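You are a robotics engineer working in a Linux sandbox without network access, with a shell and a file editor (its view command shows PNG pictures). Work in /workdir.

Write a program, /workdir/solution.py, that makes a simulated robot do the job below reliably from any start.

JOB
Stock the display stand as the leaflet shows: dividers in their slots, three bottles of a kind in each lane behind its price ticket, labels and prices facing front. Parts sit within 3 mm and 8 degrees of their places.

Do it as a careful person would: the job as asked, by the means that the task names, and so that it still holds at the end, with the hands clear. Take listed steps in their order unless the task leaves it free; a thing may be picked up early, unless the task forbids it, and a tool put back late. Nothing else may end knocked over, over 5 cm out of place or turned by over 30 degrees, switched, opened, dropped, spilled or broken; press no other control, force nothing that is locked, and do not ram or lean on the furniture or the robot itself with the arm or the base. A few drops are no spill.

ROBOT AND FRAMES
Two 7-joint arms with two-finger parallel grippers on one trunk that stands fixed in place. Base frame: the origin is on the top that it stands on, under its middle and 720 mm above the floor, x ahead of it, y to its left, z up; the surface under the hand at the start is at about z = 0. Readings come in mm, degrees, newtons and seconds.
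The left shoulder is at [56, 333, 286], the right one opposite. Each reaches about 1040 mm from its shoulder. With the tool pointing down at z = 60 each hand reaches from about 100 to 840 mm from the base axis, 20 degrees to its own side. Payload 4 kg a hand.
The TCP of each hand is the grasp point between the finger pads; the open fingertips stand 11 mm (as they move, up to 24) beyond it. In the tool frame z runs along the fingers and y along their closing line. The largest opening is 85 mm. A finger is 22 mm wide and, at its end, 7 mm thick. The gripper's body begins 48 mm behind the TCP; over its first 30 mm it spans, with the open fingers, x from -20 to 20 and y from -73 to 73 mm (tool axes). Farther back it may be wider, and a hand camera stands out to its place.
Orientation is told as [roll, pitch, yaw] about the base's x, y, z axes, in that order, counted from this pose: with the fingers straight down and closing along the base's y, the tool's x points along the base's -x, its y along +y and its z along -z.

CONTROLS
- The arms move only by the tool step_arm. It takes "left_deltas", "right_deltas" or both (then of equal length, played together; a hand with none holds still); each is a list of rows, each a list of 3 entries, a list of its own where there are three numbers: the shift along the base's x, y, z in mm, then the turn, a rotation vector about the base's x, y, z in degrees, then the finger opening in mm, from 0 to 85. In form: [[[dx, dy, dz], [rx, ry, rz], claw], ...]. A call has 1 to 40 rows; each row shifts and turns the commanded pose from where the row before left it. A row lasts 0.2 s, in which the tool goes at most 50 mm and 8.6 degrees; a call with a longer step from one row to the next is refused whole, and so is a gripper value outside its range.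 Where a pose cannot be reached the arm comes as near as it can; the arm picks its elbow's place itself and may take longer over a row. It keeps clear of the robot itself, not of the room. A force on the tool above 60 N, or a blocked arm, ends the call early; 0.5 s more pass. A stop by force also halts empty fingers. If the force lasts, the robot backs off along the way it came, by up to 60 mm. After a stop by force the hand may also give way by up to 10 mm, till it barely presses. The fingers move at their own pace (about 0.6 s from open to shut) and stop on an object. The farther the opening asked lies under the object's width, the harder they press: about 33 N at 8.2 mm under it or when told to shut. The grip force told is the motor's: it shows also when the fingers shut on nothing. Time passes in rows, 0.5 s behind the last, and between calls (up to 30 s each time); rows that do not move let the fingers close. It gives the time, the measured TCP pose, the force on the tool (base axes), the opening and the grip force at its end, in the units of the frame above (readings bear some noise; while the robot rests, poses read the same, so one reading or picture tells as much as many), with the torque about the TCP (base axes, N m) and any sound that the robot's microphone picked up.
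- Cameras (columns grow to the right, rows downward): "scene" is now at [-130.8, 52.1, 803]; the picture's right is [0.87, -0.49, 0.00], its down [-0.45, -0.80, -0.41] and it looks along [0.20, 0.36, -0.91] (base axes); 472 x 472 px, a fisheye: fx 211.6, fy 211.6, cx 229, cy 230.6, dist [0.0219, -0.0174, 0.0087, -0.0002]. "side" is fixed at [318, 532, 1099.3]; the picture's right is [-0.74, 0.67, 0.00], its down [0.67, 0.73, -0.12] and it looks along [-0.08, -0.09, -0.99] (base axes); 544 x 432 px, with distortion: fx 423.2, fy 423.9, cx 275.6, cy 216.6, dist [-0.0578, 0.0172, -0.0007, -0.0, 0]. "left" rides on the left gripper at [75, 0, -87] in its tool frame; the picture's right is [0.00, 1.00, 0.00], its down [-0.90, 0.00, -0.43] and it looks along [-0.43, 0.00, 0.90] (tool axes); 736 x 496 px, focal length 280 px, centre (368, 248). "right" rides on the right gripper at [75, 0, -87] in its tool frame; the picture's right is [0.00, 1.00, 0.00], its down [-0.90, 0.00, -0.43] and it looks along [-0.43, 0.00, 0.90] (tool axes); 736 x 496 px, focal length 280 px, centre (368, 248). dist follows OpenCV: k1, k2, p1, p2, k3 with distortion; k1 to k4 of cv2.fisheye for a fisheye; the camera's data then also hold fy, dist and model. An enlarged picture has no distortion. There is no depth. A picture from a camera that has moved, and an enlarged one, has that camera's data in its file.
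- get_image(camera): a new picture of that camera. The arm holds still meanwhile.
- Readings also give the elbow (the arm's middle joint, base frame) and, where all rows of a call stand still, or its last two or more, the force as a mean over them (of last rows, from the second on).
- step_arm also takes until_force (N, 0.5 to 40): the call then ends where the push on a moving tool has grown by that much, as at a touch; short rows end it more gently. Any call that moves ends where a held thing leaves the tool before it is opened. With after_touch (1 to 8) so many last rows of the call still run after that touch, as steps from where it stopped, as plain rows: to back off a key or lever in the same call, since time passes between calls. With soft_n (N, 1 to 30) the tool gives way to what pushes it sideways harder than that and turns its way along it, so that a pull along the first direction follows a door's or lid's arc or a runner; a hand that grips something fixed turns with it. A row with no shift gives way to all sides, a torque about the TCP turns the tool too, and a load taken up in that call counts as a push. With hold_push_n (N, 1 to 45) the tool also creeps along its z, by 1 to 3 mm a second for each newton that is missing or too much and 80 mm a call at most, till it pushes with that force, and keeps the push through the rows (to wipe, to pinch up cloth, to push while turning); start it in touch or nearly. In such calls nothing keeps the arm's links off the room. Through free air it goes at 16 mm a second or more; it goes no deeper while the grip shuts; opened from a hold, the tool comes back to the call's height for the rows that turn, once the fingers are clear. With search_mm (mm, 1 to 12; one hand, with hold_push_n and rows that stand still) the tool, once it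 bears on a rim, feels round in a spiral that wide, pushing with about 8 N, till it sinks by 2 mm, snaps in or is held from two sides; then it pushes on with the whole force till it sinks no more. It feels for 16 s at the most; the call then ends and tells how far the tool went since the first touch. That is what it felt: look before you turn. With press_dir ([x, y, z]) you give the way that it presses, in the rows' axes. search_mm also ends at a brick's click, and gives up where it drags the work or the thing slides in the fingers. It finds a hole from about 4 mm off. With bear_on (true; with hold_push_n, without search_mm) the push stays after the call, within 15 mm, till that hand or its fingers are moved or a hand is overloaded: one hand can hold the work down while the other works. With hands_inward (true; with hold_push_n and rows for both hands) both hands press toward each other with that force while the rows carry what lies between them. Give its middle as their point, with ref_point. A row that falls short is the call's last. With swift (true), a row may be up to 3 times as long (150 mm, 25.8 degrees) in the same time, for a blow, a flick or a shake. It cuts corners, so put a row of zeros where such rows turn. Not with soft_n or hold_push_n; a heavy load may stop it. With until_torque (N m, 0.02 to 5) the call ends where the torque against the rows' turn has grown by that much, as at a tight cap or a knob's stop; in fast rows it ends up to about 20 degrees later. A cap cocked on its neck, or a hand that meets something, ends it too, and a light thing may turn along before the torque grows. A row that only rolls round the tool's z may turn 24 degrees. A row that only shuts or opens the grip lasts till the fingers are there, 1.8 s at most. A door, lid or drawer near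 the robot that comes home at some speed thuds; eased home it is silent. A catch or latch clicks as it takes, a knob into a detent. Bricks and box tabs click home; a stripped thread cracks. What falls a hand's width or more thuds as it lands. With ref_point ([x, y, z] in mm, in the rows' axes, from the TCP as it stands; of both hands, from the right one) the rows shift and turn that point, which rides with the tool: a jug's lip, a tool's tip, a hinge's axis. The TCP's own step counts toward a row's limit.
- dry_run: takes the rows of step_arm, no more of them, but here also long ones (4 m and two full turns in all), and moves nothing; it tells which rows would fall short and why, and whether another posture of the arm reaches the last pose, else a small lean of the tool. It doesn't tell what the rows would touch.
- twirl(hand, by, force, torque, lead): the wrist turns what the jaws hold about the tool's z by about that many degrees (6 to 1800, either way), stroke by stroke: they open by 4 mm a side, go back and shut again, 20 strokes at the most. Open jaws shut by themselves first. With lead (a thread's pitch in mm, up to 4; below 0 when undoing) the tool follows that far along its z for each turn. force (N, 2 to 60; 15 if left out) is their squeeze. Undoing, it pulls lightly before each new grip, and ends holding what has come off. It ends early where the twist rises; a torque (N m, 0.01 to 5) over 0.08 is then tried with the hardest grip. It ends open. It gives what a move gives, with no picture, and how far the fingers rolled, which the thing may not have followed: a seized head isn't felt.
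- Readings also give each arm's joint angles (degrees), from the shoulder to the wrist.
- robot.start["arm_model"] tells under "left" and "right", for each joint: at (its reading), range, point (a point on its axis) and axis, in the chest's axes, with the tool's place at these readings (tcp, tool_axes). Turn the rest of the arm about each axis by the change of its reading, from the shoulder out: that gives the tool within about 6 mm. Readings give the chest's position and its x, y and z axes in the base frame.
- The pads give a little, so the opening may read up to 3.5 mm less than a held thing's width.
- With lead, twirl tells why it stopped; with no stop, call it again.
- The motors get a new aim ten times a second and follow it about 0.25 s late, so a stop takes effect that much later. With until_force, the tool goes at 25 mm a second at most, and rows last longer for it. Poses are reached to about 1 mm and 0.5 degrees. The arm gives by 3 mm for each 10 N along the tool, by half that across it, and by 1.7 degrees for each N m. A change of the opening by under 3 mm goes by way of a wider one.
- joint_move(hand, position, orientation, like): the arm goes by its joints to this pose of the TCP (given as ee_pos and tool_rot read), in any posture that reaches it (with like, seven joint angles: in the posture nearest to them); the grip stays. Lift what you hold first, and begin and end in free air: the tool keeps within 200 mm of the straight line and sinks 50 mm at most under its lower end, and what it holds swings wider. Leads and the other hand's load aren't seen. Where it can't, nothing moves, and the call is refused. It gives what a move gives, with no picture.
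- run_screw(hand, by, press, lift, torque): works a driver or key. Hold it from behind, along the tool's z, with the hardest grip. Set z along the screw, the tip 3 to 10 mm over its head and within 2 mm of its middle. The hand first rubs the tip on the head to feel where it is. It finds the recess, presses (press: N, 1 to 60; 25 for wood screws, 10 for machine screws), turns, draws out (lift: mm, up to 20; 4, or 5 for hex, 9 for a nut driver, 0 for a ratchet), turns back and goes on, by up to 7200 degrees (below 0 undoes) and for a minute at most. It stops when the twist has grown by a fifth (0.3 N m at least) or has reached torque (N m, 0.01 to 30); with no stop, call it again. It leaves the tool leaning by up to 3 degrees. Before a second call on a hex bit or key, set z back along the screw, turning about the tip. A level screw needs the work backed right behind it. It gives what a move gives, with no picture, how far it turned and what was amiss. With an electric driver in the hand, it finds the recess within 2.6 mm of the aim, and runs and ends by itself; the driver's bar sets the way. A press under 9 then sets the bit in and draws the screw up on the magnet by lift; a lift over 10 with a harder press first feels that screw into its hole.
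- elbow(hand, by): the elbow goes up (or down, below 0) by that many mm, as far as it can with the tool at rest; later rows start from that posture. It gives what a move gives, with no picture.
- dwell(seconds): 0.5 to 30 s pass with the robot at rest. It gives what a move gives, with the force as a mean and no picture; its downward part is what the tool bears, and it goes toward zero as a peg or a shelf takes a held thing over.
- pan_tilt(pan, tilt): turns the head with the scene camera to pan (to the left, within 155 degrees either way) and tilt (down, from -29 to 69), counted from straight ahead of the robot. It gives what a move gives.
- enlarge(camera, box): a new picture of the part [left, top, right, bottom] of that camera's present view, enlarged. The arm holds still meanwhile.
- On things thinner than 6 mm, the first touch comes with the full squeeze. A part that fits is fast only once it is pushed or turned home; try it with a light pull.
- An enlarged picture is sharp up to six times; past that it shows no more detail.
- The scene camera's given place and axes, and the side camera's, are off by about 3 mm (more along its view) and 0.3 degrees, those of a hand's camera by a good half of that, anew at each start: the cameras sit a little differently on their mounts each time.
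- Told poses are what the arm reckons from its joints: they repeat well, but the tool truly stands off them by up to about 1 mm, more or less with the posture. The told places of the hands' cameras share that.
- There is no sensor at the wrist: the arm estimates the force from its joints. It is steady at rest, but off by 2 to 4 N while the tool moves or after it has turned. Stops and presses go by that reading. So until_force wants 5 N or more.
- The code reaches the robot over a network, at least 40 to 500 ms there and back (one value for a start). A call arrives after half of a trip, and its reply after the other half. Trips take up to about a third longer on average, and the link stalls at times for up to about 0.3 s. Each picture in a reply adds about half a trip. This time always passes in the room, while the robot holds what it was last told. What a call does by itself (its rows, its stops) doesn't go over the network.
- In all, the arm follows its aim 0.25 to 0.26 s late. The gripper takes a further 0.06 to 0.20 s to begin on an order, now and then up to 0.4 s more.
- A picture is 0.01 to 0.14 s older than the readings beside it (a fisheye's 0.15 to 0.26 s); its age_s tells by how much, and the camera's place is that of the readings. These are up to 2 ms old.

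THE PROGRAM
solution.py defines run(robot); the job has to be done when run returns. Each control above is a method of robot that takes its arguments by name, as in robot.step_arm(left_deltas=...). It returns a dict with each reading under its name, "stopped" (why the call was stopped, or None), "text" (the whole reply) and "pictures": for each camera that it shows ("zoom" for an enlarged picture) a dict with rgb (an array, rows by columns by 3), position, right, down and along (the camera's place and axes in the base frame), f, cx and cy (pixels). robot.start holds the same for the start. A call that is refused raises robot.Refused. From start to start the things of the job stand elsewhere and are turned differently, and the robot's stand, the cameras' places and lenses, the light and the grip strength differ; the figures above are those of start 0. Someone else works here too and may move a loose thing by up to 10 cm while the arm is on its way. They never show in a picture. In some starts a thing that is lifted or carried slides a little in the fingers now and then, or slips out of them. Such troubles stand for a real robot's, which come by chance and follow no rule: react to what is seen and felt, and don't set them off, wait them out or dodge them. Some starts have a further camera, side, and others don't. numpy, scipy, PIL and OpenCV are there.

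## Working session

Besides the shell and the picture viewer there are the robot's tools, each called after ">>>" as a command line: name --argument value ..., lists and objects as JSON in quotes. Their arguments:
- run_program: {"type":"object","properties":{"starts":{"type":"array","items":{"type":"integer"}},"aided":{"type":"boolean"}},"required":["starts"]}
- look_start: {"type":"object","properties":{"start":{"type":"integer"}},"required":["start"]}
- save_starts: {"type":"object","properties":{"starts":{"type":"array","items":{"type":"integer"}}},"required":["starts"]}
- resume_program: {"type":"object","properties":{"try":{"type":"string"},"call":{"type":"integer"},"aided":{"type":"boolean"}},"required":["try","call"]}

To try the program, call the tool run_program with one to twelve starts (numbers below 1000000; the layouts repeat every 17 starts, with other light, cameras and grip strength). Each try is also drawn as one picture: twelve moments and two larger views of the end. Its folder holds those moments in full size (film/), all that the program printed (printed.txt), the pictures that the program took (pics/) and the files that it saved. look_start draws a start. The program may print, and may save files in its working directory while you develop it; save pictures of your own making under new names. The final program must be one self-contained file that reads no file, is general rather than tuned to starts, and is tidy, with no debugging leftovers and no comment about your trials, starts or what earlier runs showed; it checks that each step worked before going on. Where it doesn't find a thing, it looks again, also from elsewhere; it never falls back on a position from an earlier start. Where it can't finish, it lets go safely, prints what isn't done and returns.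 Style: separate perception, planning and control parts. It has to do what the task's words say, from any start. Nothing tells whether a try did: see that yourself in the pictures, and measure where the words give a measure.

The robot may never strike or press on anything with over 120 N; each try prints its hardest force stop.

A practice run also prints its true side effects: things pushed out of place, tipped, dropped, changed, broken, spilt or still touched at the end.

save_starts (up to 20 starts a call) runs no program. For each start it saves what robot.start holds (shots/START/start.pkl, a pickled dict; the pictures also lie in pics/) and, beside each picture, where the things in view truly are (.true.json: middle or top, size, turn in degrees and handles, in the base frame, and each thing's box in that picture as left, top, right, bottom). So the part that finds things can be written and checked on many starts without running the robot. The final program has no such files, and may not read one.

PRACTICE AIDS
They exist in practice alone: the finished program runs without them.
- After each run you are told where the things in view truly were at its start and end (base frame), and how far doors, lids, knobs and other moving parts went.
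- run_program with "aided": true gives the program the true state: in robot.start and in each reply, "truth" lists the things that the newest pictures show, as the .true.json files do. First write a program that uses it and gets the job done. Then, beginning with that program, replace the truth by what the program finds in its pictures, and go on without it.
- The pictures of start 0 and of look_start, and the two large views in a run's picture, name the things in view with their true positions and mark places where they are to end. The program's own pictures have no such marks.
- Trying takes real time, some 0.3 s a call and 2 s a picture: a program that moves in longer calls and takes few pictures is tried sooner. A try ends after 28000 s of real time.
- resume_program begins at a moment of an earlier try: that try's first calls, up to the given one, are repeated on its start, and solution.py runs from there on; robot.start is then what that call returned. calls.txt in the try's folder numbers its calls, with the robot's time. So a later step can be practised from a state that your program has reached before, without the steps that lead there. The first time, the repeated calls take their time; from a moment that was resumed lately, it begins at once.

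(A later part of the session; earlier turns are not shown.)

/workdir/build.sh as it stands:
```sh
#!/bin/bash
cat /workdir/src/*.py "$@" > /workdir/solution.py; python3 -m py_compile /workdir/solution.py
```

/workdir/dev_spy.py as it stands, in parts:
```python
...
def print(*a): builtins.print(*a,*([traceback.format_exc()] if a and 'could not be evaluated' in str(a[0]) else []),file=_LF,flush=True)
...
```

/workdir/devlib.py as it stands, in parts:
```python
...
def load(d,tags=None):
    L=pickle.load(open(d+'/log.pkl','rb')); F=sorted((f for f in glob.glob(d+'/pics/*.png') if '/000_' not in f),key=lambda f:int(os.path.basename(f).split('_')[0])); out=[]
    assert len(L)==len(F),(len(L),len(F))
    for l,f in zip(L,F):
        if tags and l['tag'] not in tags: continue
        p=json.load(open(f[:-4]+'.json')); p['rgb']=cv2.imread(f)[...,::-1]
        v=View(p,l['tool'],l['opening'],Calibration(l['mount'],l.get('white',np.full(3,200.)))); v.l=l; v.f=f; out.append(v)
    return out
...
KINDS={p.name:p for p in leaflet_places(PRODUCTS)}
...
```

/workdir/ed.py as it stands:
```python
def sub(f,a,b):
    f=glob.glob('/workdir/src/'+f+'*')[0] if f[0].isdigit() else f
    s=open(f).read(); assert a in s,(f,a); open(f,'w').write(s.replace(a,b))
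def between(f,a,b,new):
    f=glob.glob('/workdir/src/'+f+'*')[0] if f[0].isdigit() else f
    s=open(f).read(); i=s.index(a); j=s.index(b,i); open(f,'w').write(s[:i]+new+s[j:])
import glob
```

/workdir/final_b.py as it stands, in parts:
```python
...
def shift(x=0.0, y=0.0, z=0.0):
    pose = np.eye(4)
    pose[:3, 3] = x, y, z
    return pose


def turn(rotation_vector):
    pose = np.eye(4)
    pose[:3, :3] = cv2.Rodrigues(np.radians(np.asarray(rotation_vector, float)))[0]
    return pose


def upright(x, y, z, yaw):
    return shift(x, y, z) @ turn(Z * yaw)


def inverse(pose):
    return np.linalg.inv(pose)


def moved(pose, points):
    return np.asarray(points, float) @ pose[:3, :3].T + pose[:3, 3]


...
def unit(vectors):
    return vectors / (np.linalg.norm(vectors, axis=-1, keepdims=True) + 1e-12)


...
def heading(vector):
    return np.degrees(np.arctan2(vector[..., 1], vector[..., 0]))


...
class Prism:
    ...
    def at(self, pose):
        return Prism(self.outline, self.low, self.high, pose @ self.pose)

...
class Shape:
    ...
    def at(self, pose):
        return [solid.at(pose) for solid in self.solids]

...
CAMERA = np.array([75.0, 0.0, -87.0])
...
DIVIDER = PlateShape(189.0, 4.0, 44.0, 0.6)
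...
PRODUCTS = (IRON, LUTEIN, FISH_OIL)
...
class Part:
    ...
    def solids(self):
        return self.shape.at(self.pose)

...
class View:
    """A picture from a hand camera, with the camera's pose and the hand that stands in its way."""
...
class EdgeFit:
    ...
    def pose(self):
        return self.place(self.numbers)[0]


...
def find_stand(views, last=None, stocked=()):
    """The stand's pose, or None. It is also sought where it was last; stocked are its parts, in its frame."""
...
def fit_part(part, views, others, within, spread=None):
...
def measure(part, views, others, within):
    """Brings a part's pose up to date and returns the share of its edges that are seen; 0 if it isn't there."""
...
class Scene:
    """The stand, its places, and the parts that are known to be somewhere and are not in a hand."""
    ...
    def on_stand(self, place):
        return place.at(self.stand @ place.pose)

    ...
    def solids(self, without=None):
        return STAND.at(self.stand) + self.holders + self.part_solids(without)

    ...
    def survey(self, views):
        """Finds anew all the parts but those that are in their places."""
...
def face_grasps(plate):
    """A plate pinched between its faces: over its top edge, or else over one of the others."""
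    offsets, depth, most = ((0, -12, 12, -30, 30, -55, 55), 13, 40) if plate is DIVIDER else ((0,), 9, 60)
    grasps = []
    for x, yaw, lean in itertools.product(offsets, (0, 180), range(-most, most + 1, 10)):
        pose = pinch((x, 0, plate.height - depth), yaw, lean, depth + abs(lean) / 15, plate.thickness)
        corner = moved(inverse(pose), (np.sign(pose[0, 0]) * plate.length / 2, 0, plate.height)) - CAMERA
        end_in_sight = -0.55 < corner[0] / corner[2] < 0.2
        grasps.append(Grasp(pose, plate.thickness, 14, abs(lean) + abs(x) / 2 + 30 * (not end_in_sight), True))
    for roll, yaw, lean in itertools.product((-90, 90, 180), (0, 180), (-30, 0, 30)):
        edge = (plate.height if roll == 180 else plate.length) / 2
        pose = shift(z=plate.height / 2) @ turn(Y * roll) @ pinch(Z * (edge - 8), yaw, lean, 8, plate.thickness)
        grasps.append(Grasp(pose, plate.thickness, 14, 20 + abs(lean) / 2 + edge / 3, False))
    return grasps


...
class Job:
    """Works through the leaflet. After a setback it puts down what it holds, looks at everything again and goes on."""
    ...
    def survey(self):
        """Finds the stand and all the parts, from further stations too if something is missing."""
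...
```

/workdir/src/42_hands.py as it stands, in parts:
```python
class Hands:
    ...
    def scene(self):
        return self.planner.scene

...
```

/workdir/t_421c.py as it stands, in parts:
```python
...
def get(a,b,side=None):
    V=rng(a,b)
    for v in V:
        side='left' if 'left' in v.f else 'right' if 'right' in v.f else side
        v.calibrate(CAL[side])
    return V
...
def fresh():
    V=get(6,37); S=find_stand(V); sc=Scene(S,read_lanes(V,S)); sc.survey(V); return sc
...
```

```bash
cd /workdir && python3 - <<'E'
exec(open('ed.py').read())
sub('32','''    """A plate pinched between its faces: over its top edge, or else over one of the others."""
    offsets, depth, most = ((0, -12, 12, -30, 30, -55, 55), 13, 40) if plate is DIVIDER else ((0,), 9, 60)
    grasps = []
    for x, yaw, lean in itertools.product(offsets, (0, 180), range(-most, most + 1, 10)):
''','''    """A plate pinched between its faces: over its top edge, shallowly if something leans on it, or over another."""
    offsets, depth, most = ((0, -12, 12, -30, 30, -55, 55), 13, 40) if plate is DIVIDER else ((0,), 9, 60)
    ways = [(depth, lean, abs(lean)) for lean in range(-most, most + 1, 10)] + [(5, 0, 150)] * (plate is DIVIDER)
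    grasps = []
    for x, yaw, (depth, lean, cost) in itertools.product(offsets, (0, 180), ways):
''')
sub('32','14, abs(lean) + abs(x) / 2 + 30 * (not end_in_sight), True))','14, cost + abs(x) / 2 + 30 * (not end_in_sight), True))')
E
cat > t_421d.py <<'E'
exec(open('t_421c.py').read())
sc=fresh(); sc.parts=[p for p in sc.parts if p.shape is not DIVIDER]+[sc.on_stand(p) for p in sc.places[:2]]
def dv(mid,tilt): return KINDS['divider'].at(upright(*mid,8)@turn(X*tilt)@shift(z=-22))
for k,side in((225,'right'),(228,'right'),(283,'right'),(286,'right'),(335,'left'),(385,'right'),(388,'right'),(494,'right'),(497,'right'),(551,'right'),(604,'right'),(607,'right')):
    V=get(k,k,side)
    for r0,f0 in(((366.4,-64,30),((368,-38.6,33),57)),((366.7,-61,30),((366,-42,24.5),84))):
        r,f=dv(r0,0),dv(*f0); o=sc.solids()+f.solids
        fit=fit_part(r,V,o,10); s=measure(r,V,o,10)
        r2=dv(r0,0); g=fit_part(r2,V,o,10,(3.3,3.3,.4,3,.1,2)); q=r2.at(g.pose)
        print(k,'az %.0f'%heading(V[0].eye-r.middle),'fit %.2f meas %.2f'%(fit.support,s),'top',moved(r.pose,Z*44),'| lean %.2f'%g.support,moved(q.pose,Z*44),'tilt %.1f'%q.tilt)
E
timeout 550 python3 t_421d.py; sed -n 200,304p src/42_hands.py; cat dev_spy.py; cat mkresume.py
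```

```text
225 az -24 fit 0.72 meas 0.72 top [372.97 -66.54  51.96] | lean 0.71 [371.97 -66.74  51.93] tilt 3.4
225 az -23 fit 0.70 meas 0.70 top [369.58 -67.01  51.95] | lean 0.71 [367.81 -67.32  51.93] tilt 3.3
228 az 104 fit 0.93 meas 0.93 top [369.18 -59.7   51.94] | lean 0.93 [369.16 -59.67  51.94] tilt 1.0
228 az 104 fit 0.87 meas 0.87 top [369.01 -59.7   51.98] | lean 0.86 [368.98 -59.7   51.97] tilt 0.1
283 az -11 fit 0.60 meas 0.60 top [372.75 -63.13  51.94] | lean 0.85 [369.48 -63.67  51.74] tilt 8.9
283 az -11 fit 0.61 meas 0.61 top [372.76 -63.13  51.95] | lean 0.91 [370.06 -63.57  51.77] tilt 8.2
286 az 148 fit 0.86 meas 0.86 top [368.37 -59.73  51.98] | lean 0.91 [368.21 -59.85  51.95] tilt 2.8
286 az 148 fit 0.85 meas 0.85 top [367.95 -59.79  51.99] | lean 0.84 [367.9  -59.79  51.99] tilt 0.1
335 az -134 fit 0.57 meas 0.57 top [365.13 -68.31  51.95] | lean 0.54 [361.   -69.06  51.87] tilt 2.4
335 az -134 fit 0.57 meas 0.57 top [365.16 -68.28  51.92] | lean 0.58 [365.22 -68.33  51.92] tilt 1.8
385 az 137 fit 0.91 meas 0.91 top [367.66 -59.53  51.96] | lean 0.94 [367.6  -59.64  51.94] tilt 2.3
385 az 137 fit 0.87 meas 0.87 top [367.46 -59.55  51.97] | lean 0.87 [367.46 -59.55  51.97] tilt 0.1
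388 az -143 fit 0.67 meas 0.67 top [367.88 -66.4   52.01] | lean 0.68 [368.01 -66.4   51.99] tilt 1.5
388 az -143 fit 0.67 meas 0.67 top [367.9  -66.39  51.99] | lean 0.68 [368.18 -66.41  51.91] tilt 4.2
494 az -24 fit 0.62 meas 0.62 top [373.97 -66.86  51.94] | lean 0.64 [372.01 -67.22  51.91] tilt 3.7
494 az -23 fit 0.62 meas 0.62 top [367.48 -67.77  51.95] | lean 0.64 [370.45 -67.43  51.9 ] tilt 3.7
497 az 172 fit 0.77 meas 0.77 top [364.03 -60.69  51.96] | lean 0.77 [364.54 -60.59  51.96] tilt 1.9
497 az 175 fit 0.81 meas 0.81 top [367.52 -54.69  51.99] | lean 0.82 [367.49 -54.68  51.98] tilt 1.5
551 az -40 fit 0.54 meas 0.54 top [369.92 -66.87  51.98] | lean 0.54 [369.94 -66.9   51.98] tilt 1.1
551 az -40 fit 0.55 meas 0.55 top [371.81 -66.95  51.96] | lean 0.54 [369.97 -67.24  51.96] tilt 1.3
604 az 130 fit 0.94 meas 0.94 top [369.93 -59.95  51.97] | lean 0.94 [369.92 -59.92  51.97] tilt 0.9
604 az 130 fit 0.89 meas 0.89 top [369.94 -59.93  51.99] | lean 0.89 [369.94 -59.92  51.99] tilt 0.3
607 az -171 fit 0.75 meas 0.75 top [368.57 -60.25  52.01] | lean 0.81 [368.56 -60.26  52.03] tilt 0.6
607 az -171 fit 0.86 meas 0.86 top [368.61 -60.25  52.02] | lean 0.79 [368.51 -59.78  52.01] tilt 0.9
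            self._shuffle(arm, bottle.pose @ inverse(in_hand))

    @staticmethod
    def _shuffle(arm, tool):
        """Moves a held bottle a little, barely lifting it."""
        arm.move([shift(z=1.5) @ tool], stride=1.5)
        arm.creep(shift(z=-0.3) @ tool, stride=1.0)

    def adjust(self, arm, bottle, grasp, goal):
        """Shifts and turns a standing bottle by as much as it was seen to be off a nearby pose."""
        correction = inverse(bottle.pose) @ goal
        self.take(arm, bottle, grasp, [])
        self._shuffle(arm, bottle.pose @ correction @ inverse(arm.load.pose))
        self._release(arm, bottle.pose @ correction)

    def drag(self, plate, arm, tool, way, pose):
        """Draws a fallen plate along under the tips of the shut fingers."""
        arm.claw = 0.0
        self.planner.shun(arm, tool)
        self.travel(arm, tool @ shift(z=-HOVER))
        arm.move([tool @ shift(z=-25)])
        if arm.creep(tool @ shift(z=8), stride=2) > 22:
            raise Setback(f"the {arm.side} hand does not get at the {plate.name}")
        arm.follow([shift(*way) @ arm.pose], stride=3, hold_push_n=8, press_dir=[0, 0, -1])
        arm.follow([arm.pose @ shift(z=-HOVER)], stride=12)
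        plate.pose = pose

    def insert(self, arm, pose):
        """Sets the held part into the stand, at a pose in the stand's frame."""
        load = arm.load
        entry, tries = self.INSERTIONS.get(load.part.shape, self.INSERTIONS[BottleShape])

        def aim(height, right=0.0, back=0.0):
            return self.scene.stand @ shift(right, back, height) @ pose @ inverse(load.pose)

        def freest(height, backs, enough):
            return backs[roomiest([aim(height, back=back) for back in backs], load.points, self.scene.solids(), enough)]

        def check():
            view = self._check_load(arm)
            if not self.scene.measure_stand(view, load.part.at(arm.pose @ load.pose).solids):
                raise Setback("the stand is not where it was")

        self.travel(arm, aim(entry + 32), down=False)
        check()
        above = aim(entry + 12, back=freest(entry + 12, (0, -2, 2, -4, 4), 4.5))
        arm.move([raised(above, arm.pose[2, 3])])
        arm.creep(above)
        yielding = freest(8, (0, -0.5, 0.5, -1, 1), 1.2) if load.part.is_bottle else 0
        for right, back, allowance in tries:
            check()
            arm.creep(aim(entry + 3, right, back + yielding))
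            arm.creep(aim(-0.7, right, back + yielding), stride=2)
            if arm.pose[2, 3] - aim(0)[2, 3] < allowance:
                return self._release(arm, self.scene.stand @ shift(y=yielding) @ pose)
            arm.move([shift(z=12) @ arm.pose], stride=8)
        self.planner.shun(arm, aim(0))
        raise Setback(f"the {load.part.name} does not go into its place")

    def set_down(self, arm, pose=None):
        """Puts the held part down at a pose, or else on a bare spot of the table."""
        self._check_load(arm)
        for _ in range(10):
            pose = self.planner.resting_pose(arm) if pose is None else pose
            if pose is None:
                break
            tool = pose @ inverse(arm.load.pose)
            if arm.can_follow(*self.planner.route(arm, tool, arm.load)):
                self.travel(arm, shift(z=25) @ tool)
                arm.creep(shift(z=-2) @ tool, stride=2)
                return self._release(arm, pose)
            self.planner.shun(arm, tool)
            pose = None
        raise Setback(f"there is no spot for the {arm.load.part.name}")

    def hand_over(self, giver, place):
        """Passes the held plate to the other hand, and returns that one's arm."""
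        taker, part, meeting = self.planner.other(giver), giver.load.part, self.planner.handover(giver, place)
        if meeting is None:
            raise Setback(f"there is no way to pass the {part.name} on")
        grasp, pose = meeting
        self.travel(giver, pose @ inverse(giver.load.pose))
        part.pose = giver.pose @ giver.load.pose
        self.scene.parts.append(part)
        self._swing_round(taker, 20 * taker.outward, taker.reach.spin(pose @ grasp.pose))
        views = self.examine(taker, part, pose @ grasp.pose)
        giver.load.gripped = giver.load.pose = inverse(giver.pose) @ part.pose
        if not self.can_take(taker, part, grasp, None):
            self.scene.parts.remove(part)
            self.park(taker)
            return giver
        self.take(taker, part, grasp, views)
        self.let_go(giver, giver.load.grasp.opening)
        giver.follow([giver.pose @ shift(z=-HOVER)])
        self.travel(giver, self._station(giver, 20 * giver.outward, giver.last_joint))
        self.park(giver)
        self.active = taker
        return taker


def between_pads(offset):
    """What is left of a part's offset from its grasp once the pads have centred it."""
    return shift(offset[0, 3], 0, offset[2, 3]) @ turn(Y * turn_between(np.eye(4), offset)[1])




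import pickle,builtins,time,sys,traceback
_LF=open('log.txt','w')
def print(*a): builtins.print(*a,*([traceback.format_exc()] if a and 'could not be evaluated' in str(a[0]) else []),file=_LF,flush=True)
CALLS=[]; SPY=[]; LIMIT=2800
class Spy:
    def __init__(s,robot): s.r=robot; s.start=robot.start; s.Refused=robot.Refused; s.truth=robot.start.get('truth'); s.n=0; s.t=0; SPY.append(s)
    def __getattr__(s,k):
        def f(**kw):
            try: r=getattr(s.r,k)(**kw)
            except s.Refused as e: print('   ! refused',k,str(e)[:200]); raise
            if s.t>LIMIT: raise SystemError('too long')
            s.n+=1; s.t=r.get('time_s',s.t)
            if r.get('truth') is not None: s.truth=r['truth']
            CALLS.append((k,kw,{a:b for a,b in r.items() if a!='pictures'}))
            if k in('step_arm','joint_move'):
                ex=[l for l in r['text'].split('\n') if l.split(':')[0] not in s.start and 'allow a turn' not in l and 'mean force' not in l]
                if ex or r['stopped']: print('   !',s.n,[e[:130] for e in ex])
            if k=='joint_move': print('   jm',s.n,kw['hand'],r[kw['hand']+'_joint angles'])
            if k=='dry_run' and 'every row is in reach' not in r['text']: print('   dry',s.n,r['text'][:230].replace('\n',' '))
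            return r
        return f
def true_parts(truth):
    out=[];stand=None
    for t in truth:
        pr=next((p for p in PRODUCTS if p.name in t['name']),None)
        T=upright(*t['centre'][:2],t['foot_top_z'][0],t['yaw'])
        if 'stand' in t['name']: stand=T
        elif 'divider' in t['name']: out.append(Part(DIVIDER,None,T@turn(Z*90)))
        elif 'ticket' in t['name']: out.append(Part(TICKET,None,T))
        elif pr: out.append(Part(pr.bottle,pr,T))
    return stand,out
LOG=[]
_look=Arm.look
def look(self,points=None):
    tag='/'.join(f.name for f in traceback.extract_stack()[:-1] if f.name in('survey','_calibrate','inspect','examine','take','insert','_check_load','set_down','hand_over'))
    sc=JOB[0].scene if JOB else None
    P=lambda p:(p.name,p.pose.copy())
    v=_look(self,points); LOG.append(dict(tag=tag,n=self.robot.n,side=self.side,tool=v.tool,opening=v.opening,mount=self.calibration.mount,white=self.calibration.white,truth=self.robot.truth,
        stand=sc and sc.stand,parts=sc and [P(p) for p in sc.parts],load=self.load and (self.load.part.name,self.load.pose))); return v
Arm.look=look
JOB=[]; FITS=[]
def wrap(owner,name,before=None,after=None):
    g=globals(); f=g[name] if owner is None else getattr(owner,name)
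    def w(*a,**k):
        b=before(*a,**k) if before else None
        r=f(*a,**k)
        if after: after(r,b,*a,**k)
        return r
    if owner is None: g[name]=w
    else: setattr(owner,name,w)
def terr(part):
    T=[t for t in SPY[0].truth or [] if part.name.split()[-1] in t['name']]
    if not T: return ''
    t=min(T,key=lambda t:np.linalg.norm(t['centre']-part.middle))
    return 'terr %s yaw %.0f tilt %.0f/%.0f'%((part.middle-t['centre']).round(1),wrapped(heading(part.pose[:3,0])-t['yaw'],90 if part.shape is DIVIDER else 360),part.tilt,t['tilt'])
def stamp(): return '[%d %.0fs cpu%.0f]'%(SPY[0].n,SPY[0].t,time.process_time())
def gname(g,shape): return 'g%d w%.0f/%.0f lean%.0f'%(grasps_of(shape).index(g),g.width,g.opening,angle_between(g.pose[:3,2],-Z))
def sc_state(sc): return ' '.join('%.1f/%.0f'%sc.occupant(p).miss(sc.on_stand(p)) if sc.occupant(p) else '-' for p in sc.places)
def true_state(sc):
    if not SPY[0].truth: return ''
    S,P=true_parts(SPY[0].truth)
    if S is None: return ''
    return ' '.join('%.1f/%.0f'%m if m[0]<20 else '-' for m in (min([q.miss(p.at(S@p.pose)) for q in P if q.shape is p.shape]+[(99,0)]) for p in sc.places))
wrap(EdgeFit,'refine',None,lambda r,b,*a,**k:FITS.append((r.support,r.count,r.numbers)))
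wrap(Job,'run',lambda s:JOB.append(s))
wrap(Job,'fill',lambda s,p:print('==',stamp(),p.name,s.scene.places.index(p)))
wrap(Job,'_read_survey',lambda *a:print('survey',stamp()),lambda r,b,s,v:print('surveyed',stamp(),r,*([] if not s.scene else ['\n      %s %s %s'%(p.name,p.middle.round(),terr(p)) for p in s.scene.parts if p.tilt>3]),*['\n      TRUE %s %s tilt %s'%(t['name'],t['centre'],t['tilt']) for t in SPY[0].truth or [] if t['tilt']>4]))
wrap(None,'find_mount',None,lambda r,b,*a:print('mount',moved(r[0],CAMERA)-CAMERA,turn_between(np.eye(4),r[0]),round(r[1],2)))
wrap(Hands,'can_take',None,lambda r,b,s,arm,part,g,goal:print('   can_take',r,arm.side,part.name,part.middle.round(),gname(g,part.shape),'direct' if goal is not None else 'regrasp','twist',arm.twist))
wrap(None,'find_slide',None,lambda r,b,p,v:print('   slide',r[::2],FITS[-1][2][1::2].round(1),'sup %.2f'%FITS[-1][0],terr(p.at(p.pose@shift(*r)))))
wrap(None,'measure',lambda p,*a:p.middle,lambda r,b,p,v,*a:any(f.name in('examine','take') or f.name=='inspect' and not r for f in traceback.extract_stack()) and print('   measure',r>0,p.name,len(v),(p.middle-b).round(1),'sup %.2f'%FITS[-1][0],terr(p)))
wrap(None,'read_label',None,lambda r,b,*a:any(f.name in('examine','insert','inspect_print') for f in traceback.extract_stack()) and print('   label %.1f %.0f'%r))
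wrap(None,'see_held_bottle',None,lambda r,b,p,v,o:print('   in hand',FITS[-1][2][:3].round(1),'sup %.2f'%FITS[-1][0],'w',v.opening,terr(p.at(r))))
wrap(None,'see_released_bottle',None,lambda r,b,p,v,o:print('   off centre %.1f sup %.2f'%(gap(r,p.pose),FITS[-1][0]),(r-p.pose)[:3,3]@v.tool[:3,:3]))
wrap(Hands,'adjust',lambda s,a,b,g,goal:print('   adjust',stamp(),b.name,moved(inverse(goal),b.pose[:3,3]),turn_between(b.pose,goal)))
wrap(None,'read_ticket',lambda t,*a:t.pose,lambda r,b,t,v,o:(t.clarity<2 or t.pose is not b) and print('   ticket',t.name,len(v),'clarity %.1f'%t.clarity,'turned' if t.pose is not b else '',terr(t)))
wrap(Scene,'measure_stand',None,lambda r,b,*a:print('   stand',FITS[-1][2].round(1),'sup %.2f n%.0f'%FITS[-1][:2]))
wrap(Scene,'inspect',None,lambda r,b,s,v:print('INSPECT',stamp(),r,sc_state(s),'\n   true',true_state(s)))
wrap(Hands,'_release',lambda s,arm,pose:print('   release',stamp(),moved(inverse(pose),(arm.pose@arm.load.pose)[:3,3]),CALLS[-1][2].get(arm.side+'_contact_force')))
wrap(Planner,'handover',None,lambda r,b,s,g,p:print('   handover',stamp(),g.side,r and (gname(r[0],g.load.part.shape),r[1][:3,3].round())))
wrap(Planner,'resting_pose',None,lambda r,b,s,a:print('   rest',stamp(),r is not None and (r[:3,3].round(),r[:3,2])))
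Job.MOST_SETBACKS=8; Job.MOST_SETBACKS_IN_A_ROW=4
def run(robot):
    np.set_printoptions(suppress=True,precision=2,linewidth=200)
    try: Job(Spy(robot)).run(); print('END',stamp())
    except Exception: print(traceback.format_exc()); raise
    finally: pickle.dump(LOG,open('log.pkl','wb')); pickle.dump(CALLS,open('calls.pkl','wb'))
wrap(Hands,'drag',lambda s,p,a,t,w,q:print('   DRAG',stamp(),p.name,a.side,p.middle.round(),w.round()),lambda r,b,s,p,*a:print('   dragged',stamp(),CALLS[-2][2]['text'][-200:].replace('\n',' ')))
# python3 mkresume.py 014_start14 call  -> dev_state.py: scene and calibration as known at the first picture after that call
exec(open('devlib.py').read()); import base64
d='runs/'+sys.argv[1]; n=int(sys.argv[2]); L=lazy(d); l=next((l for l in L if l['n']>n),L[-1]); first=next(l for l in L if l['parts'])
st=dict(stand=l['stand'].tolist(),parts=[(a,b.tolist()) for a,b in l['parts']],first=[(a,b.tolist()) for a,b in first['parts'] if 'bottle' not in a],
  cal={s:[(x['mount'].tolist(),np.array(x['white']).tolist()) for x in L if x['side']==s][-1] for s in('left','right')})
open('dev_state.py','w').write('''

STATE=%r
_init=Job.__init__
def init(s,robot):
    _init(s,robot); K={p.name:p for p in leaflet_places(PRODUCTS)}; sc=s.planner.scene=Scene(np.array(STATE['stand']),PRODUCTS)
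    sc.parts=[K[a].at(np.array(b)) for a,b in STATE['parts']]; sc.holders=[x for a,b in STATE['first'] for x in holder_of(K[a].at(np.array(b)))]
    for p in sc.parts: p.clarity=2
    for a in s.arms: a.calibration.mount,a.calibration.white=map(np.array,STATE['cal'][a.side]); s.calibrated.add(a)
    s.hands.active=min(s.arms,key=lambda a:abs(a.pose[1,3]))
Job.__init__=init; View.compare=lambda *a:None
'''%st)
```

```bash
cd /workdir && python3 - <<'E'
exec(open('ed.py').read())
sub('32','''    ways = [(depth, lean, abs(lean)) for lean in range(-most, most + 1, 10)] + [(5, 0, 150)] * (plate is DIVIDER)
    grasps = []
    for x, yaw, (depth, lean, cost) in itertools.product(offsets, (0, 180), ways):
''','''    ways = [(lean, depth, 14, abs(lean)) for lean in range(-most, most + 1, 10)]
    ways += [(0, 5, 22, 400)] if plate is DIVIDER else []
    grasps = []
    for x, yaw, (lean, depth, opening, cost) in itertools.product(offsets, (0, 180), ways):
''')
sub('32','14, cost + abs(x) / 2','opening, cost + abs(x) / 2')
E
cat > dev_421.py <<'E'


import glob,json,os
_init=Job.__init__
def init(s,robot):
    _init(s,robot); d='/workdir/runs/042_start421'
    CT=shift(*CAMERA); CT[:3,:3]=np.column_stack([Y,unit(np.array([-.9026,0,-.4305])),unit(np.array([-.4305,0,.9026]))])
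    cal=pickle.load(open('/workdir/cal421.pkl','rb'))
    for a in s.arms: a.calibration.mount,a.calibration.white=cal[a.side]; s.calibrated.add(a)
    V=[]
    for f in sorted((f for f in glob.glob(d+'/pics/*.png') if '/000_' not in f),key=lambda f:int(os.path.basename(f).split('_')[0]))[2:18]:
        p=json.load(open(f[:-4]+'.json')); p['rgb']=cv2.imread(f)[...,::-1]; T=shift(*p['position']); T[:3,:3]=np.column_stack([p['right'],p['down'],p['along']])
        V.append(View(p,T@inverse(CT),85,s.arms['right' in f].calibration))
    S=find_stand(V); s.planner.scene=Scene(S,PRODUCTS); s.scene.survey(V)
    s.hands.active=min(s.arms,key=lambda a:abs(a.pose[1,3]))
Job.__init__=init; Job.STAGE_ENDS=(4,); Job.MOST_SETBACKS_IN_A_ROW=5
E
./build.sh dev_spy.py dev_421.py; sed -n 68,86p runs/042_start421/calls.txt | tr '\n' ';'
```

```text
68 152.5 s step_arm;69 155.9 s step_arm;70 156.0 s get_image;71 156.9 s step_arm;72 158.8 s step_arm;73 160.0 s step_arm;74 161.4 s step_arm;75 161.6 s dry_run;76 163.6 s step_arm;77 164.3 s step_arm;78 165.3 s step_arm;79 166.3 s step_arm;80 167.6 s step_arm;81 170.0 s step_arm;82 178.0 s joint_move;83 180.2 s step_arm;84 180.2 s get_image;85 184.1 s step_arm;86 184.1 s get_image;
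```

>>> resume_program --try "042_start421" --call 84 --aided true

```text
start 421: the program ran to its end; ended at 835 s after 338 calls; force stops 0; side effects: none; picture: runs/043_start421/film.png
truly, at the start (base frame, mm): display stand middle [276.0, 167.0, 37.0], turned -5.0 degrees; lane divider middle [361.0, -23.0, 30.0], turned -82.0 degrees; lane divider middle [366.0, -59.0, 30.0], turned -82.0 degrees; lane divider middle [371.0, -94.0, 30.0], turned -82.0 degrees; lane divider middle [376.0, -130.0, 30.0], turned -82.0 degrees; price ticket middle [187.0, -193.0, 29.0], turned -62.0 degrees; price ticket middle [103.0, -38.0, 29.0], turned -62.0 degrees; price ticket middle [145.0, -115.0, 29.0], turned -62.0 degrees; sealed lutein bottle middle [247.0, 334.0, 51.0], turned -49.0 degrees; sealed iron bottle middle [230.0, 431.0, 57.0], turned -161.0 degrees; sealed fish oil bottle middle [135.0, 410.0, 47.0], turned -101.0 degrees; sealed fish oil bottle middle [337.0, 346.0, 47.0], turned -106.0 degrees; sealed lutein bottle middle [328.0, 439.0, 51.0], turned 1.0 degrees; sealed iron bottle middle [329.0, 542.0, 57.0], turned -84.0 degrees; sealed iron bottle middle [424.0, 341.0, 57.0], turned -37.0 degrees; sealed fish oil bottle middle [422.0, 430.0, 47.0], turned -175.0 degrees
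truly, at the end (base frame, mm): display stand middle [276.0, 169.0, 37.0], turned -5.0 degrees; lane divider middle [378.0, 164.0, 36.0], turned 175.0 degrees; lane divider middle [310.0, 170.0, 36.0], turned -5.0 degrees; lane divider middle [243.0, 176.0, 36.0], turned -5.0 degrees; lane divider middle [175.0, 182.0, 36.0], turned -5.0 degrees; price ticket middle [187.0, -193.0, 29.0], turned -62.0 degrees; price ticket middle [103.0, -38.0, 29.0], turned -62.0 degrees; price ticket middle [145.0, -115.0, 29.0], turned -62.0 degrees; sealed lutein bottle middle [247.0, 334.0, 51.0], turned -49.0 degrees; sealed iron bottle middle [230.0, 431.0, 57.0], turned -161.0 degrees; sealed fish oil bottle middle [135.0, 410.0, 47.0], turned -101.0 degrees; sealed fish oil bottle middle [337.0, 346.0, 47.0], turned -106.0 degrees; sealed lutein bottle middle [328.0, 439.0, 51.0], turned 1.0 degrees; sealed iron bottle middle [329.0, 542.0, 57.0], turned -84.0 degrees; sealed iron bottle middle [424.0, 341.0, 57.0], turned -37.0 degrees; sealed fish oil bottle middle [422.0, 430.0, 47.0], turned -175.0 degrees
```

```bash
cd /workdir; d=$(ls -d runs/043*); echo $d; grep -v "jm \|stand \[" $d/log.txt | cut -c1-190 | head -120
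```

```text
runs/043_start421
   ticket iron ticket 10 clarity 0.0 turned terr [ 0.8 -0.1  0.4] yaw 0 tilt 0/0
   ticket fish oil ticket 10 clarity 0.0  terr [ 0.8  0.4 -0.3] yaw 0 tilt 0/0
   ticket lutein ticket 10 clarity 0.0 turned terr [ 1.1  0.7 -0.1] yaw 1 tilt 0/0
survey [36 265s cpu21]
   ticket iron ticket 10 clarity 0.0  terr [ 2.   2.1 -0.4] yaw -1 tilt 0/0
   ticket fish oil ticket 10 clarity 0.0 turned terr [2.4 0.4 0.1] yaw 2 tilt 0/0
   ticket lutein ticket 10 clarity 0.0 turned terr [2.  0.6 0. ] yaw 2 tilt 0/0
surveyed [36 265s cpu52] [] 
      divider [368. -40.  30.] terr [ 1.9 -0.1  0.7] yaw 0 tilt 66/64 
      TRUE lane divider [366.0, -40.0, 29.0] tilt 64 
      TRUE lane divider [367.0, -61.0, 30.0] tilt 8
== [36 265s cpu52] divider 0
   can_take True right divider [ 377. -130.   30.] g24 w4/14 lean0 direct twist 2.6
   measure True divider 1 [ 0.2  0.4 -0.1] sup 0.71 terr [ 1.2  0.5 -0.2] yaw -0 tilt 0/0
   measure True divider 2 [-0.   0.3 -0.4] sup 0.81 terr [ 1.2  0.7 -0.6] yaw -0 tilt 0/0
   slide [ 0.4 -0.5] [1.  0.  0.1] sup 0.77 terr [ 1.   0.1 -0.8] yaw 0 tilt 0/0
   slide [1.4 0. ] [0.8 0.  0.1] sup 0.84 terr [ 0.6 -0.6 -0.2] yaw -0 tilt 0/0
   ! 60 ["stopped in row 8 (right hand): the force on the tool changed by as much as was asked; the commanded pose now lies on the row's lin"]
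   ! 61 ["stopped in row 3 (right hand): the force on the tool changed by as much as was asked; the commanded pose now lies on the row's lin"]
   slide [0.4 0. ] [0.9 0.  0. ] sup 0.78 terr [ 1.2  0.3 -0.7] yaw 0 tilt 0/0
   ! 66 ["stopped in row 8 (right hand): the force on the tool changed by as much as was asked; the commanded pose now lies on the row's lin"]
   release [67 341s cpu61] [-2.1  -0.6  -0.04] [-2.1, -5.5, 4.6]
== [71 346s cpu61] divider 1
   can_take True right divider [372. -94.  30.] g54 w4/14 lean0 direct twist 19.1
   measure True divider 1 [ 0.3 -0.1 -0. ] sup 0.69 terr [ 1.3 -0.2 -0. ] yaw 0 tilt 0/0
   measure True divider 2 [-0.1  0.6 -0.9] sup 0.93 terr [ 1.2  0.4 -0.9] yaw -0 tilt 0/0
   slide [-1.4  0. ] [1.2 0.  0.1] sup 0.77 terr [ 0.3 -0.8 -1.6] yaw -0 tilt 0/0
   slide [-1.2 -0.5] [ 0.6  0.  -0. ] sup 0.80 terr [ 0.4 -0.8 -0.9] yaw -0 tilt 0/0
   release [93 376s cpu65] [-0.17  0.08 -0.71] [-0.5, -5.0, 2.5]
== [97 382s cpu65] divider 2
   can_take True right divider [368. -64.  30.] g19 w4/22 lean0 direct twist 20.6
   measure True divider 1 [ 1.4 -3.5 -0. ] sup 0.59 terr [ 2.4 -6.2  0.1] yaw 0 tilt 0/8
   measure True divider 2 [ 2.8  3.8 -0.5] sup 0.69 terr [ 5.3 -2.4 -0.4] yaw -0 tilt 0/8
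   slide [-4.4 -2.5] [0.8 0.  0.1] sup 0.65 terr [ 1.5  0.7 -2.9] yaw -0 tilt 0/1
   slide [-0.4  0. ] [0.6 0.  0.1] sup 0.67 terr [ 1.3  4.4 -0.8] yaw -0 tilt 0/1
   ! 119 ["stopped in row 14 (right hand): the force on the tool changed by as much as was asked; the commanded pose now lies on the row's li"]
   ! 120 ["stopped in row 3 (right hand): the force on the tool changed by as much as was asked; the commanded pose now lies on the row's lin"]
   slide [-0.2  0. ] [ 0.4 -0.   0.1] sup 0.78 terr [ 1.4  6.2 -0.9] yaw -0 tilt 0/4
   ! 125 ["stopped in row 13 (right hand): the force on the tool changed by as much as was asked; the commanded pose now lies on the row's li"]
   ! 126 ["stopped in row 3 (right hand): the force on the tool changed by as much as was asked; the commanded pose now lies on the row's lin"]
   slide [0.4 0. ] [0.7 0.  0.1] sup 0.75 terr [ 1.7  6.7 -1. ] yaw -0 tilt 0/3
   ! 131 ["stopped in row 13 (right hand): the force on the tool changed by as much as was asked; the commanded pose now lies on the row's li"]
   ! 132 ["stopped in row 3 (right hand): the force on the tool changed by as much as was asked; the commanded pose now lies on the row's lin"]
   release [132 426s cpu69] [ 1.47 -0.75  4.69] [-0.2, -0.1, 0.2]
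== [136 431s cpu69] divider 3
   can_take True right divider [368. -40.  30.] g168 w44/54 lean90 regrasp twist 22.3
   measure True divider 1 [-0.4  3.6 -2.2] sup 0.60 terr [0.5 9.5 5.5] yaw 2 tilt 66/90
   measure True divider 2 [-0.7 -2.9 -3.8] sup 0.49 terr [-0.2  6.6  1.7] yaw 2 tilt 64/90
Setback: no divider is in reach
survey [179 510s cpu71]
INSPECT [188 520s cpu72] True 0.0/0 0.0/0 7.0/4 - - - - - - - - - - - - - 
   true 1.8/0 1.6/0 3.5/0 - - - - - - - - - - - - -
   ticket iron ticket 10 clarity 0.0 turned terr [ 2.1  2.4 -0.3] yaw -1 tilt 0/0
   ticket lutein ticket 10 clarity 0.0 turned terr [ 1.7  0.9 -0.1] yaw 1 tilt 0/0
   ticket fish oil ticket 10 clarity 0.0 turned terr [3.  0.5 0.1] yaw 3 tilt 0/0
surveyed [188 520s cpu99] [] 
      divider [310. 165.  42.] terr [-0.2  0.1  0. ] yaw -0 tilt 4/4 
      divider [367. -18.  46.] terr [-0.3 28.  24.1] yaw 2 tilt 20/90 
      TRUE lane divider [367.0, -46.0, 22.0] tilt 90
== [188 520s cpu99] divider 2
   can_take True right divider [310. 165.  42.] g54 w4/14 lean0 direct twist 2.0
   measure True divider 1 [-0.8  0.2 -1.3] sup 0.98 terr [-0.9  0.3 -1.3] yaw 0 tilt 4/4
   measure True divider 2 [0.3 0.3 0.4] sup 0.78 terr [-0.6  0.6 -0.9] yaw 0 tilt 4/4
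   can_take True right divider [309. 166.  41.] g54 w4/14 lean0 direct twist 5.2
   measure True divider 3 [ 0.5 -0.   0.6] sup 0.85 terr [-0.1  0.6 -0.3] yaw -0 tilt 4/4
   slide [-1.2  0. ] [0.6 0.  0.1] sup 0.77 terr [ 0.8 -0.3 -0.5] yaw -0 tilt 0/0
   slide [-1.6  0. ] [0.9 0.  0. ] sup 0.80 terr [ 0.9 -0.6 -0.4] yaw -0 tilt 0/0
   ! 218 ["stopped in row 13 (right hand): the force on the tool changed by as much as was asked; the commanded pose now lies on the row's li"]
   release [218 595s cpu100] [-0.55 -0.24 -0.28] [-0.5, -3.0, 1.2]
== [222 600s cpu100] divider 3
   can_take True right divider [367. -18.  46.] g24 w4/14 lean0 direct twist 3.7
   measure False divider 1 [0. 0. 0.] sup 0.22 terr [-0.3 28.  24.1] yaw 2 tilt 20/90
Setback: the divider is not where it was
survey [264 681s cpu101]
INSPECT [273 690s cpu102] True 0.0/0 0.0/0 0.0/0 - - - - - - - - - - - - - 
   true 1.8/0 1.6/0 1.5/0 - - - - - - - - - - - - -
   ticket iron ticket 10 clarity 0.0  terr [ 1.8  2.2 -0.4] yaw -1 tilt 0/0
   ticket fish oil ticket 10 clarity 0.0 turned terr [ 3.4  1.3 -0. ] yaw 1 tilt 0/0
   ticket lutein ticket 10 clarity 0.0  terr [1.9 0.7 0.1] yaw 2 tilt 0/0
surveyed [273 690s cpu130] [] 
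      divider [415. -39.  25.] terr [48.1  6.6  3.4] yaw 2 tilt 82/90 
      TRUE lane divider [367.0, -46.0, 22.0] tilt 90
== [273 690s cpu130] divider 3
   can_take True left divider [415. -39.  25.] g183 w44/54 lean90 regrasp twist 7.1
   measure True divider 1 [-1.1 -0.8 -3.3] sup 0.60 terr [47.   5.8  0.1] yaw 2 tilt 90/90
   measure True divider 2 [-48.1  -6.2  -6.1] sup 0.78 terr [-1.1 -0.4 -6. ] yaw 2 tilt 90/90
   can_take True left divider [366. -46.  16.] g167 w44/54 lean90 regrasp twist 23.2
   measure True divider 3 [ 0.1 -0.2  0. ] sup 0.80 terr [-1.1 -0.6 -6. ] yaw 1 tilt 90/90
   handover [288 737s cpu131] left ('g134 w4/14 lean0', array([434., -77., 292.]))
   measure True divider 1 [0.5 5.6 3.9] sup 0.93 terr [ 2.   1.7 -0.8] yaw -20 tilt 56/57
   measure True divider 2 [-1.1 -0.9  0.8] sup 0.92 terr [ 0.9 -0.2 -0. ] yaw -20 tilt 56/57
   can_take True right divider [434. -91. 309.] g134 w4/14 lean0 regrasp twist 36.2
   measure True divider 3 [ 0.  0. -0.] sup 0.92 terr [ 0.9 -0.2 -0.1] yaw -20 tilt 56/57
   slide [0.2 0. ] [ 0.5 -0.   0.1] sup 0.97 terr [ 1.  -0.2 -0.2] yaw -0 tilt 0/0
   slide [-0.8  0. ] [ 0.5 -0.   0.1] sup 0.90 terr [ 0.2 -1.3  0.1] yaw -0 tilt 0/0
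   ! 320 ["stopped in row 8 (right hand): the force on the tool changed by as much as was asked; the commanded pose now lies on the row's lin"]
   ! 321 ["stopped in row 8 (right hand): the force on the tool changed by as much as was asked; the commanded pose now lies on the row's lin"]
   ! 322 ["stopped in row 3 (right hand): the force on the tool changed by as much as was asked; the commanded pose now lies on the row's lin"]
   release [323 809s cpu133] [-0.67 -0.38  1.15] [-1.9, -7.2, 0.9]
INSPECT [336 826s cpu133] True 0.0/0 0.0/0 0.0/0 0.0/0 - - - - - - - - - - - - 
   true 0.7/0 0.8/0 0.5/0 0.4/0 - - - - - - - - - - - -
Not done: iron ticket, lutein ticket, fish oil ticket, iron bottle, lutein bottle, fish oil bottle, iron bottle, lutein bottle, fish oil bottle, iron bottle, lutein bottle, fish oil bottle.
END [338 835s cpu133]
```

```bash
cd /workdir && ./build.sh && python3 lint.py; diff final_b.py solution.py; cp solution.py final_c.py
```

```text
2684 lines; 0 >120; 0 >130; max 120
1700c1700
<     """A plate pinched between its faces: over its top edge, or else over one of the others."""
---
>     """A plate pinched between its faces: over its top edge, shallowly if something leans on it, or over another."""
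1701a1702,1703
>     ways = [(lean, depth, 14, abs(lean)) for lean in range(-most, most + 1, 10)]
>     ways += [(0, 5, 22, 400)] if plate is DIVIDER else []
1703c1705
<     for x, yaw, lean in itertools.product(offsets, (0, 180), range(-most, most + 1, 10)):
---
>     for x, yaw, (lean, depth, opening, cost) in itertools.product(offsets, (0, 180), ways):
1707c1709
<         grasps.append(Grasp(pose, plate.thickness, 14, abs(lean) + abs(x) / 2 + 30 * (not end_in_sight), True))
---
>         grasps.append(Grasp(pose, plate.thickness, opening, cost + abs(x) / 2 + 30 * (not end_in_sight), True))
```

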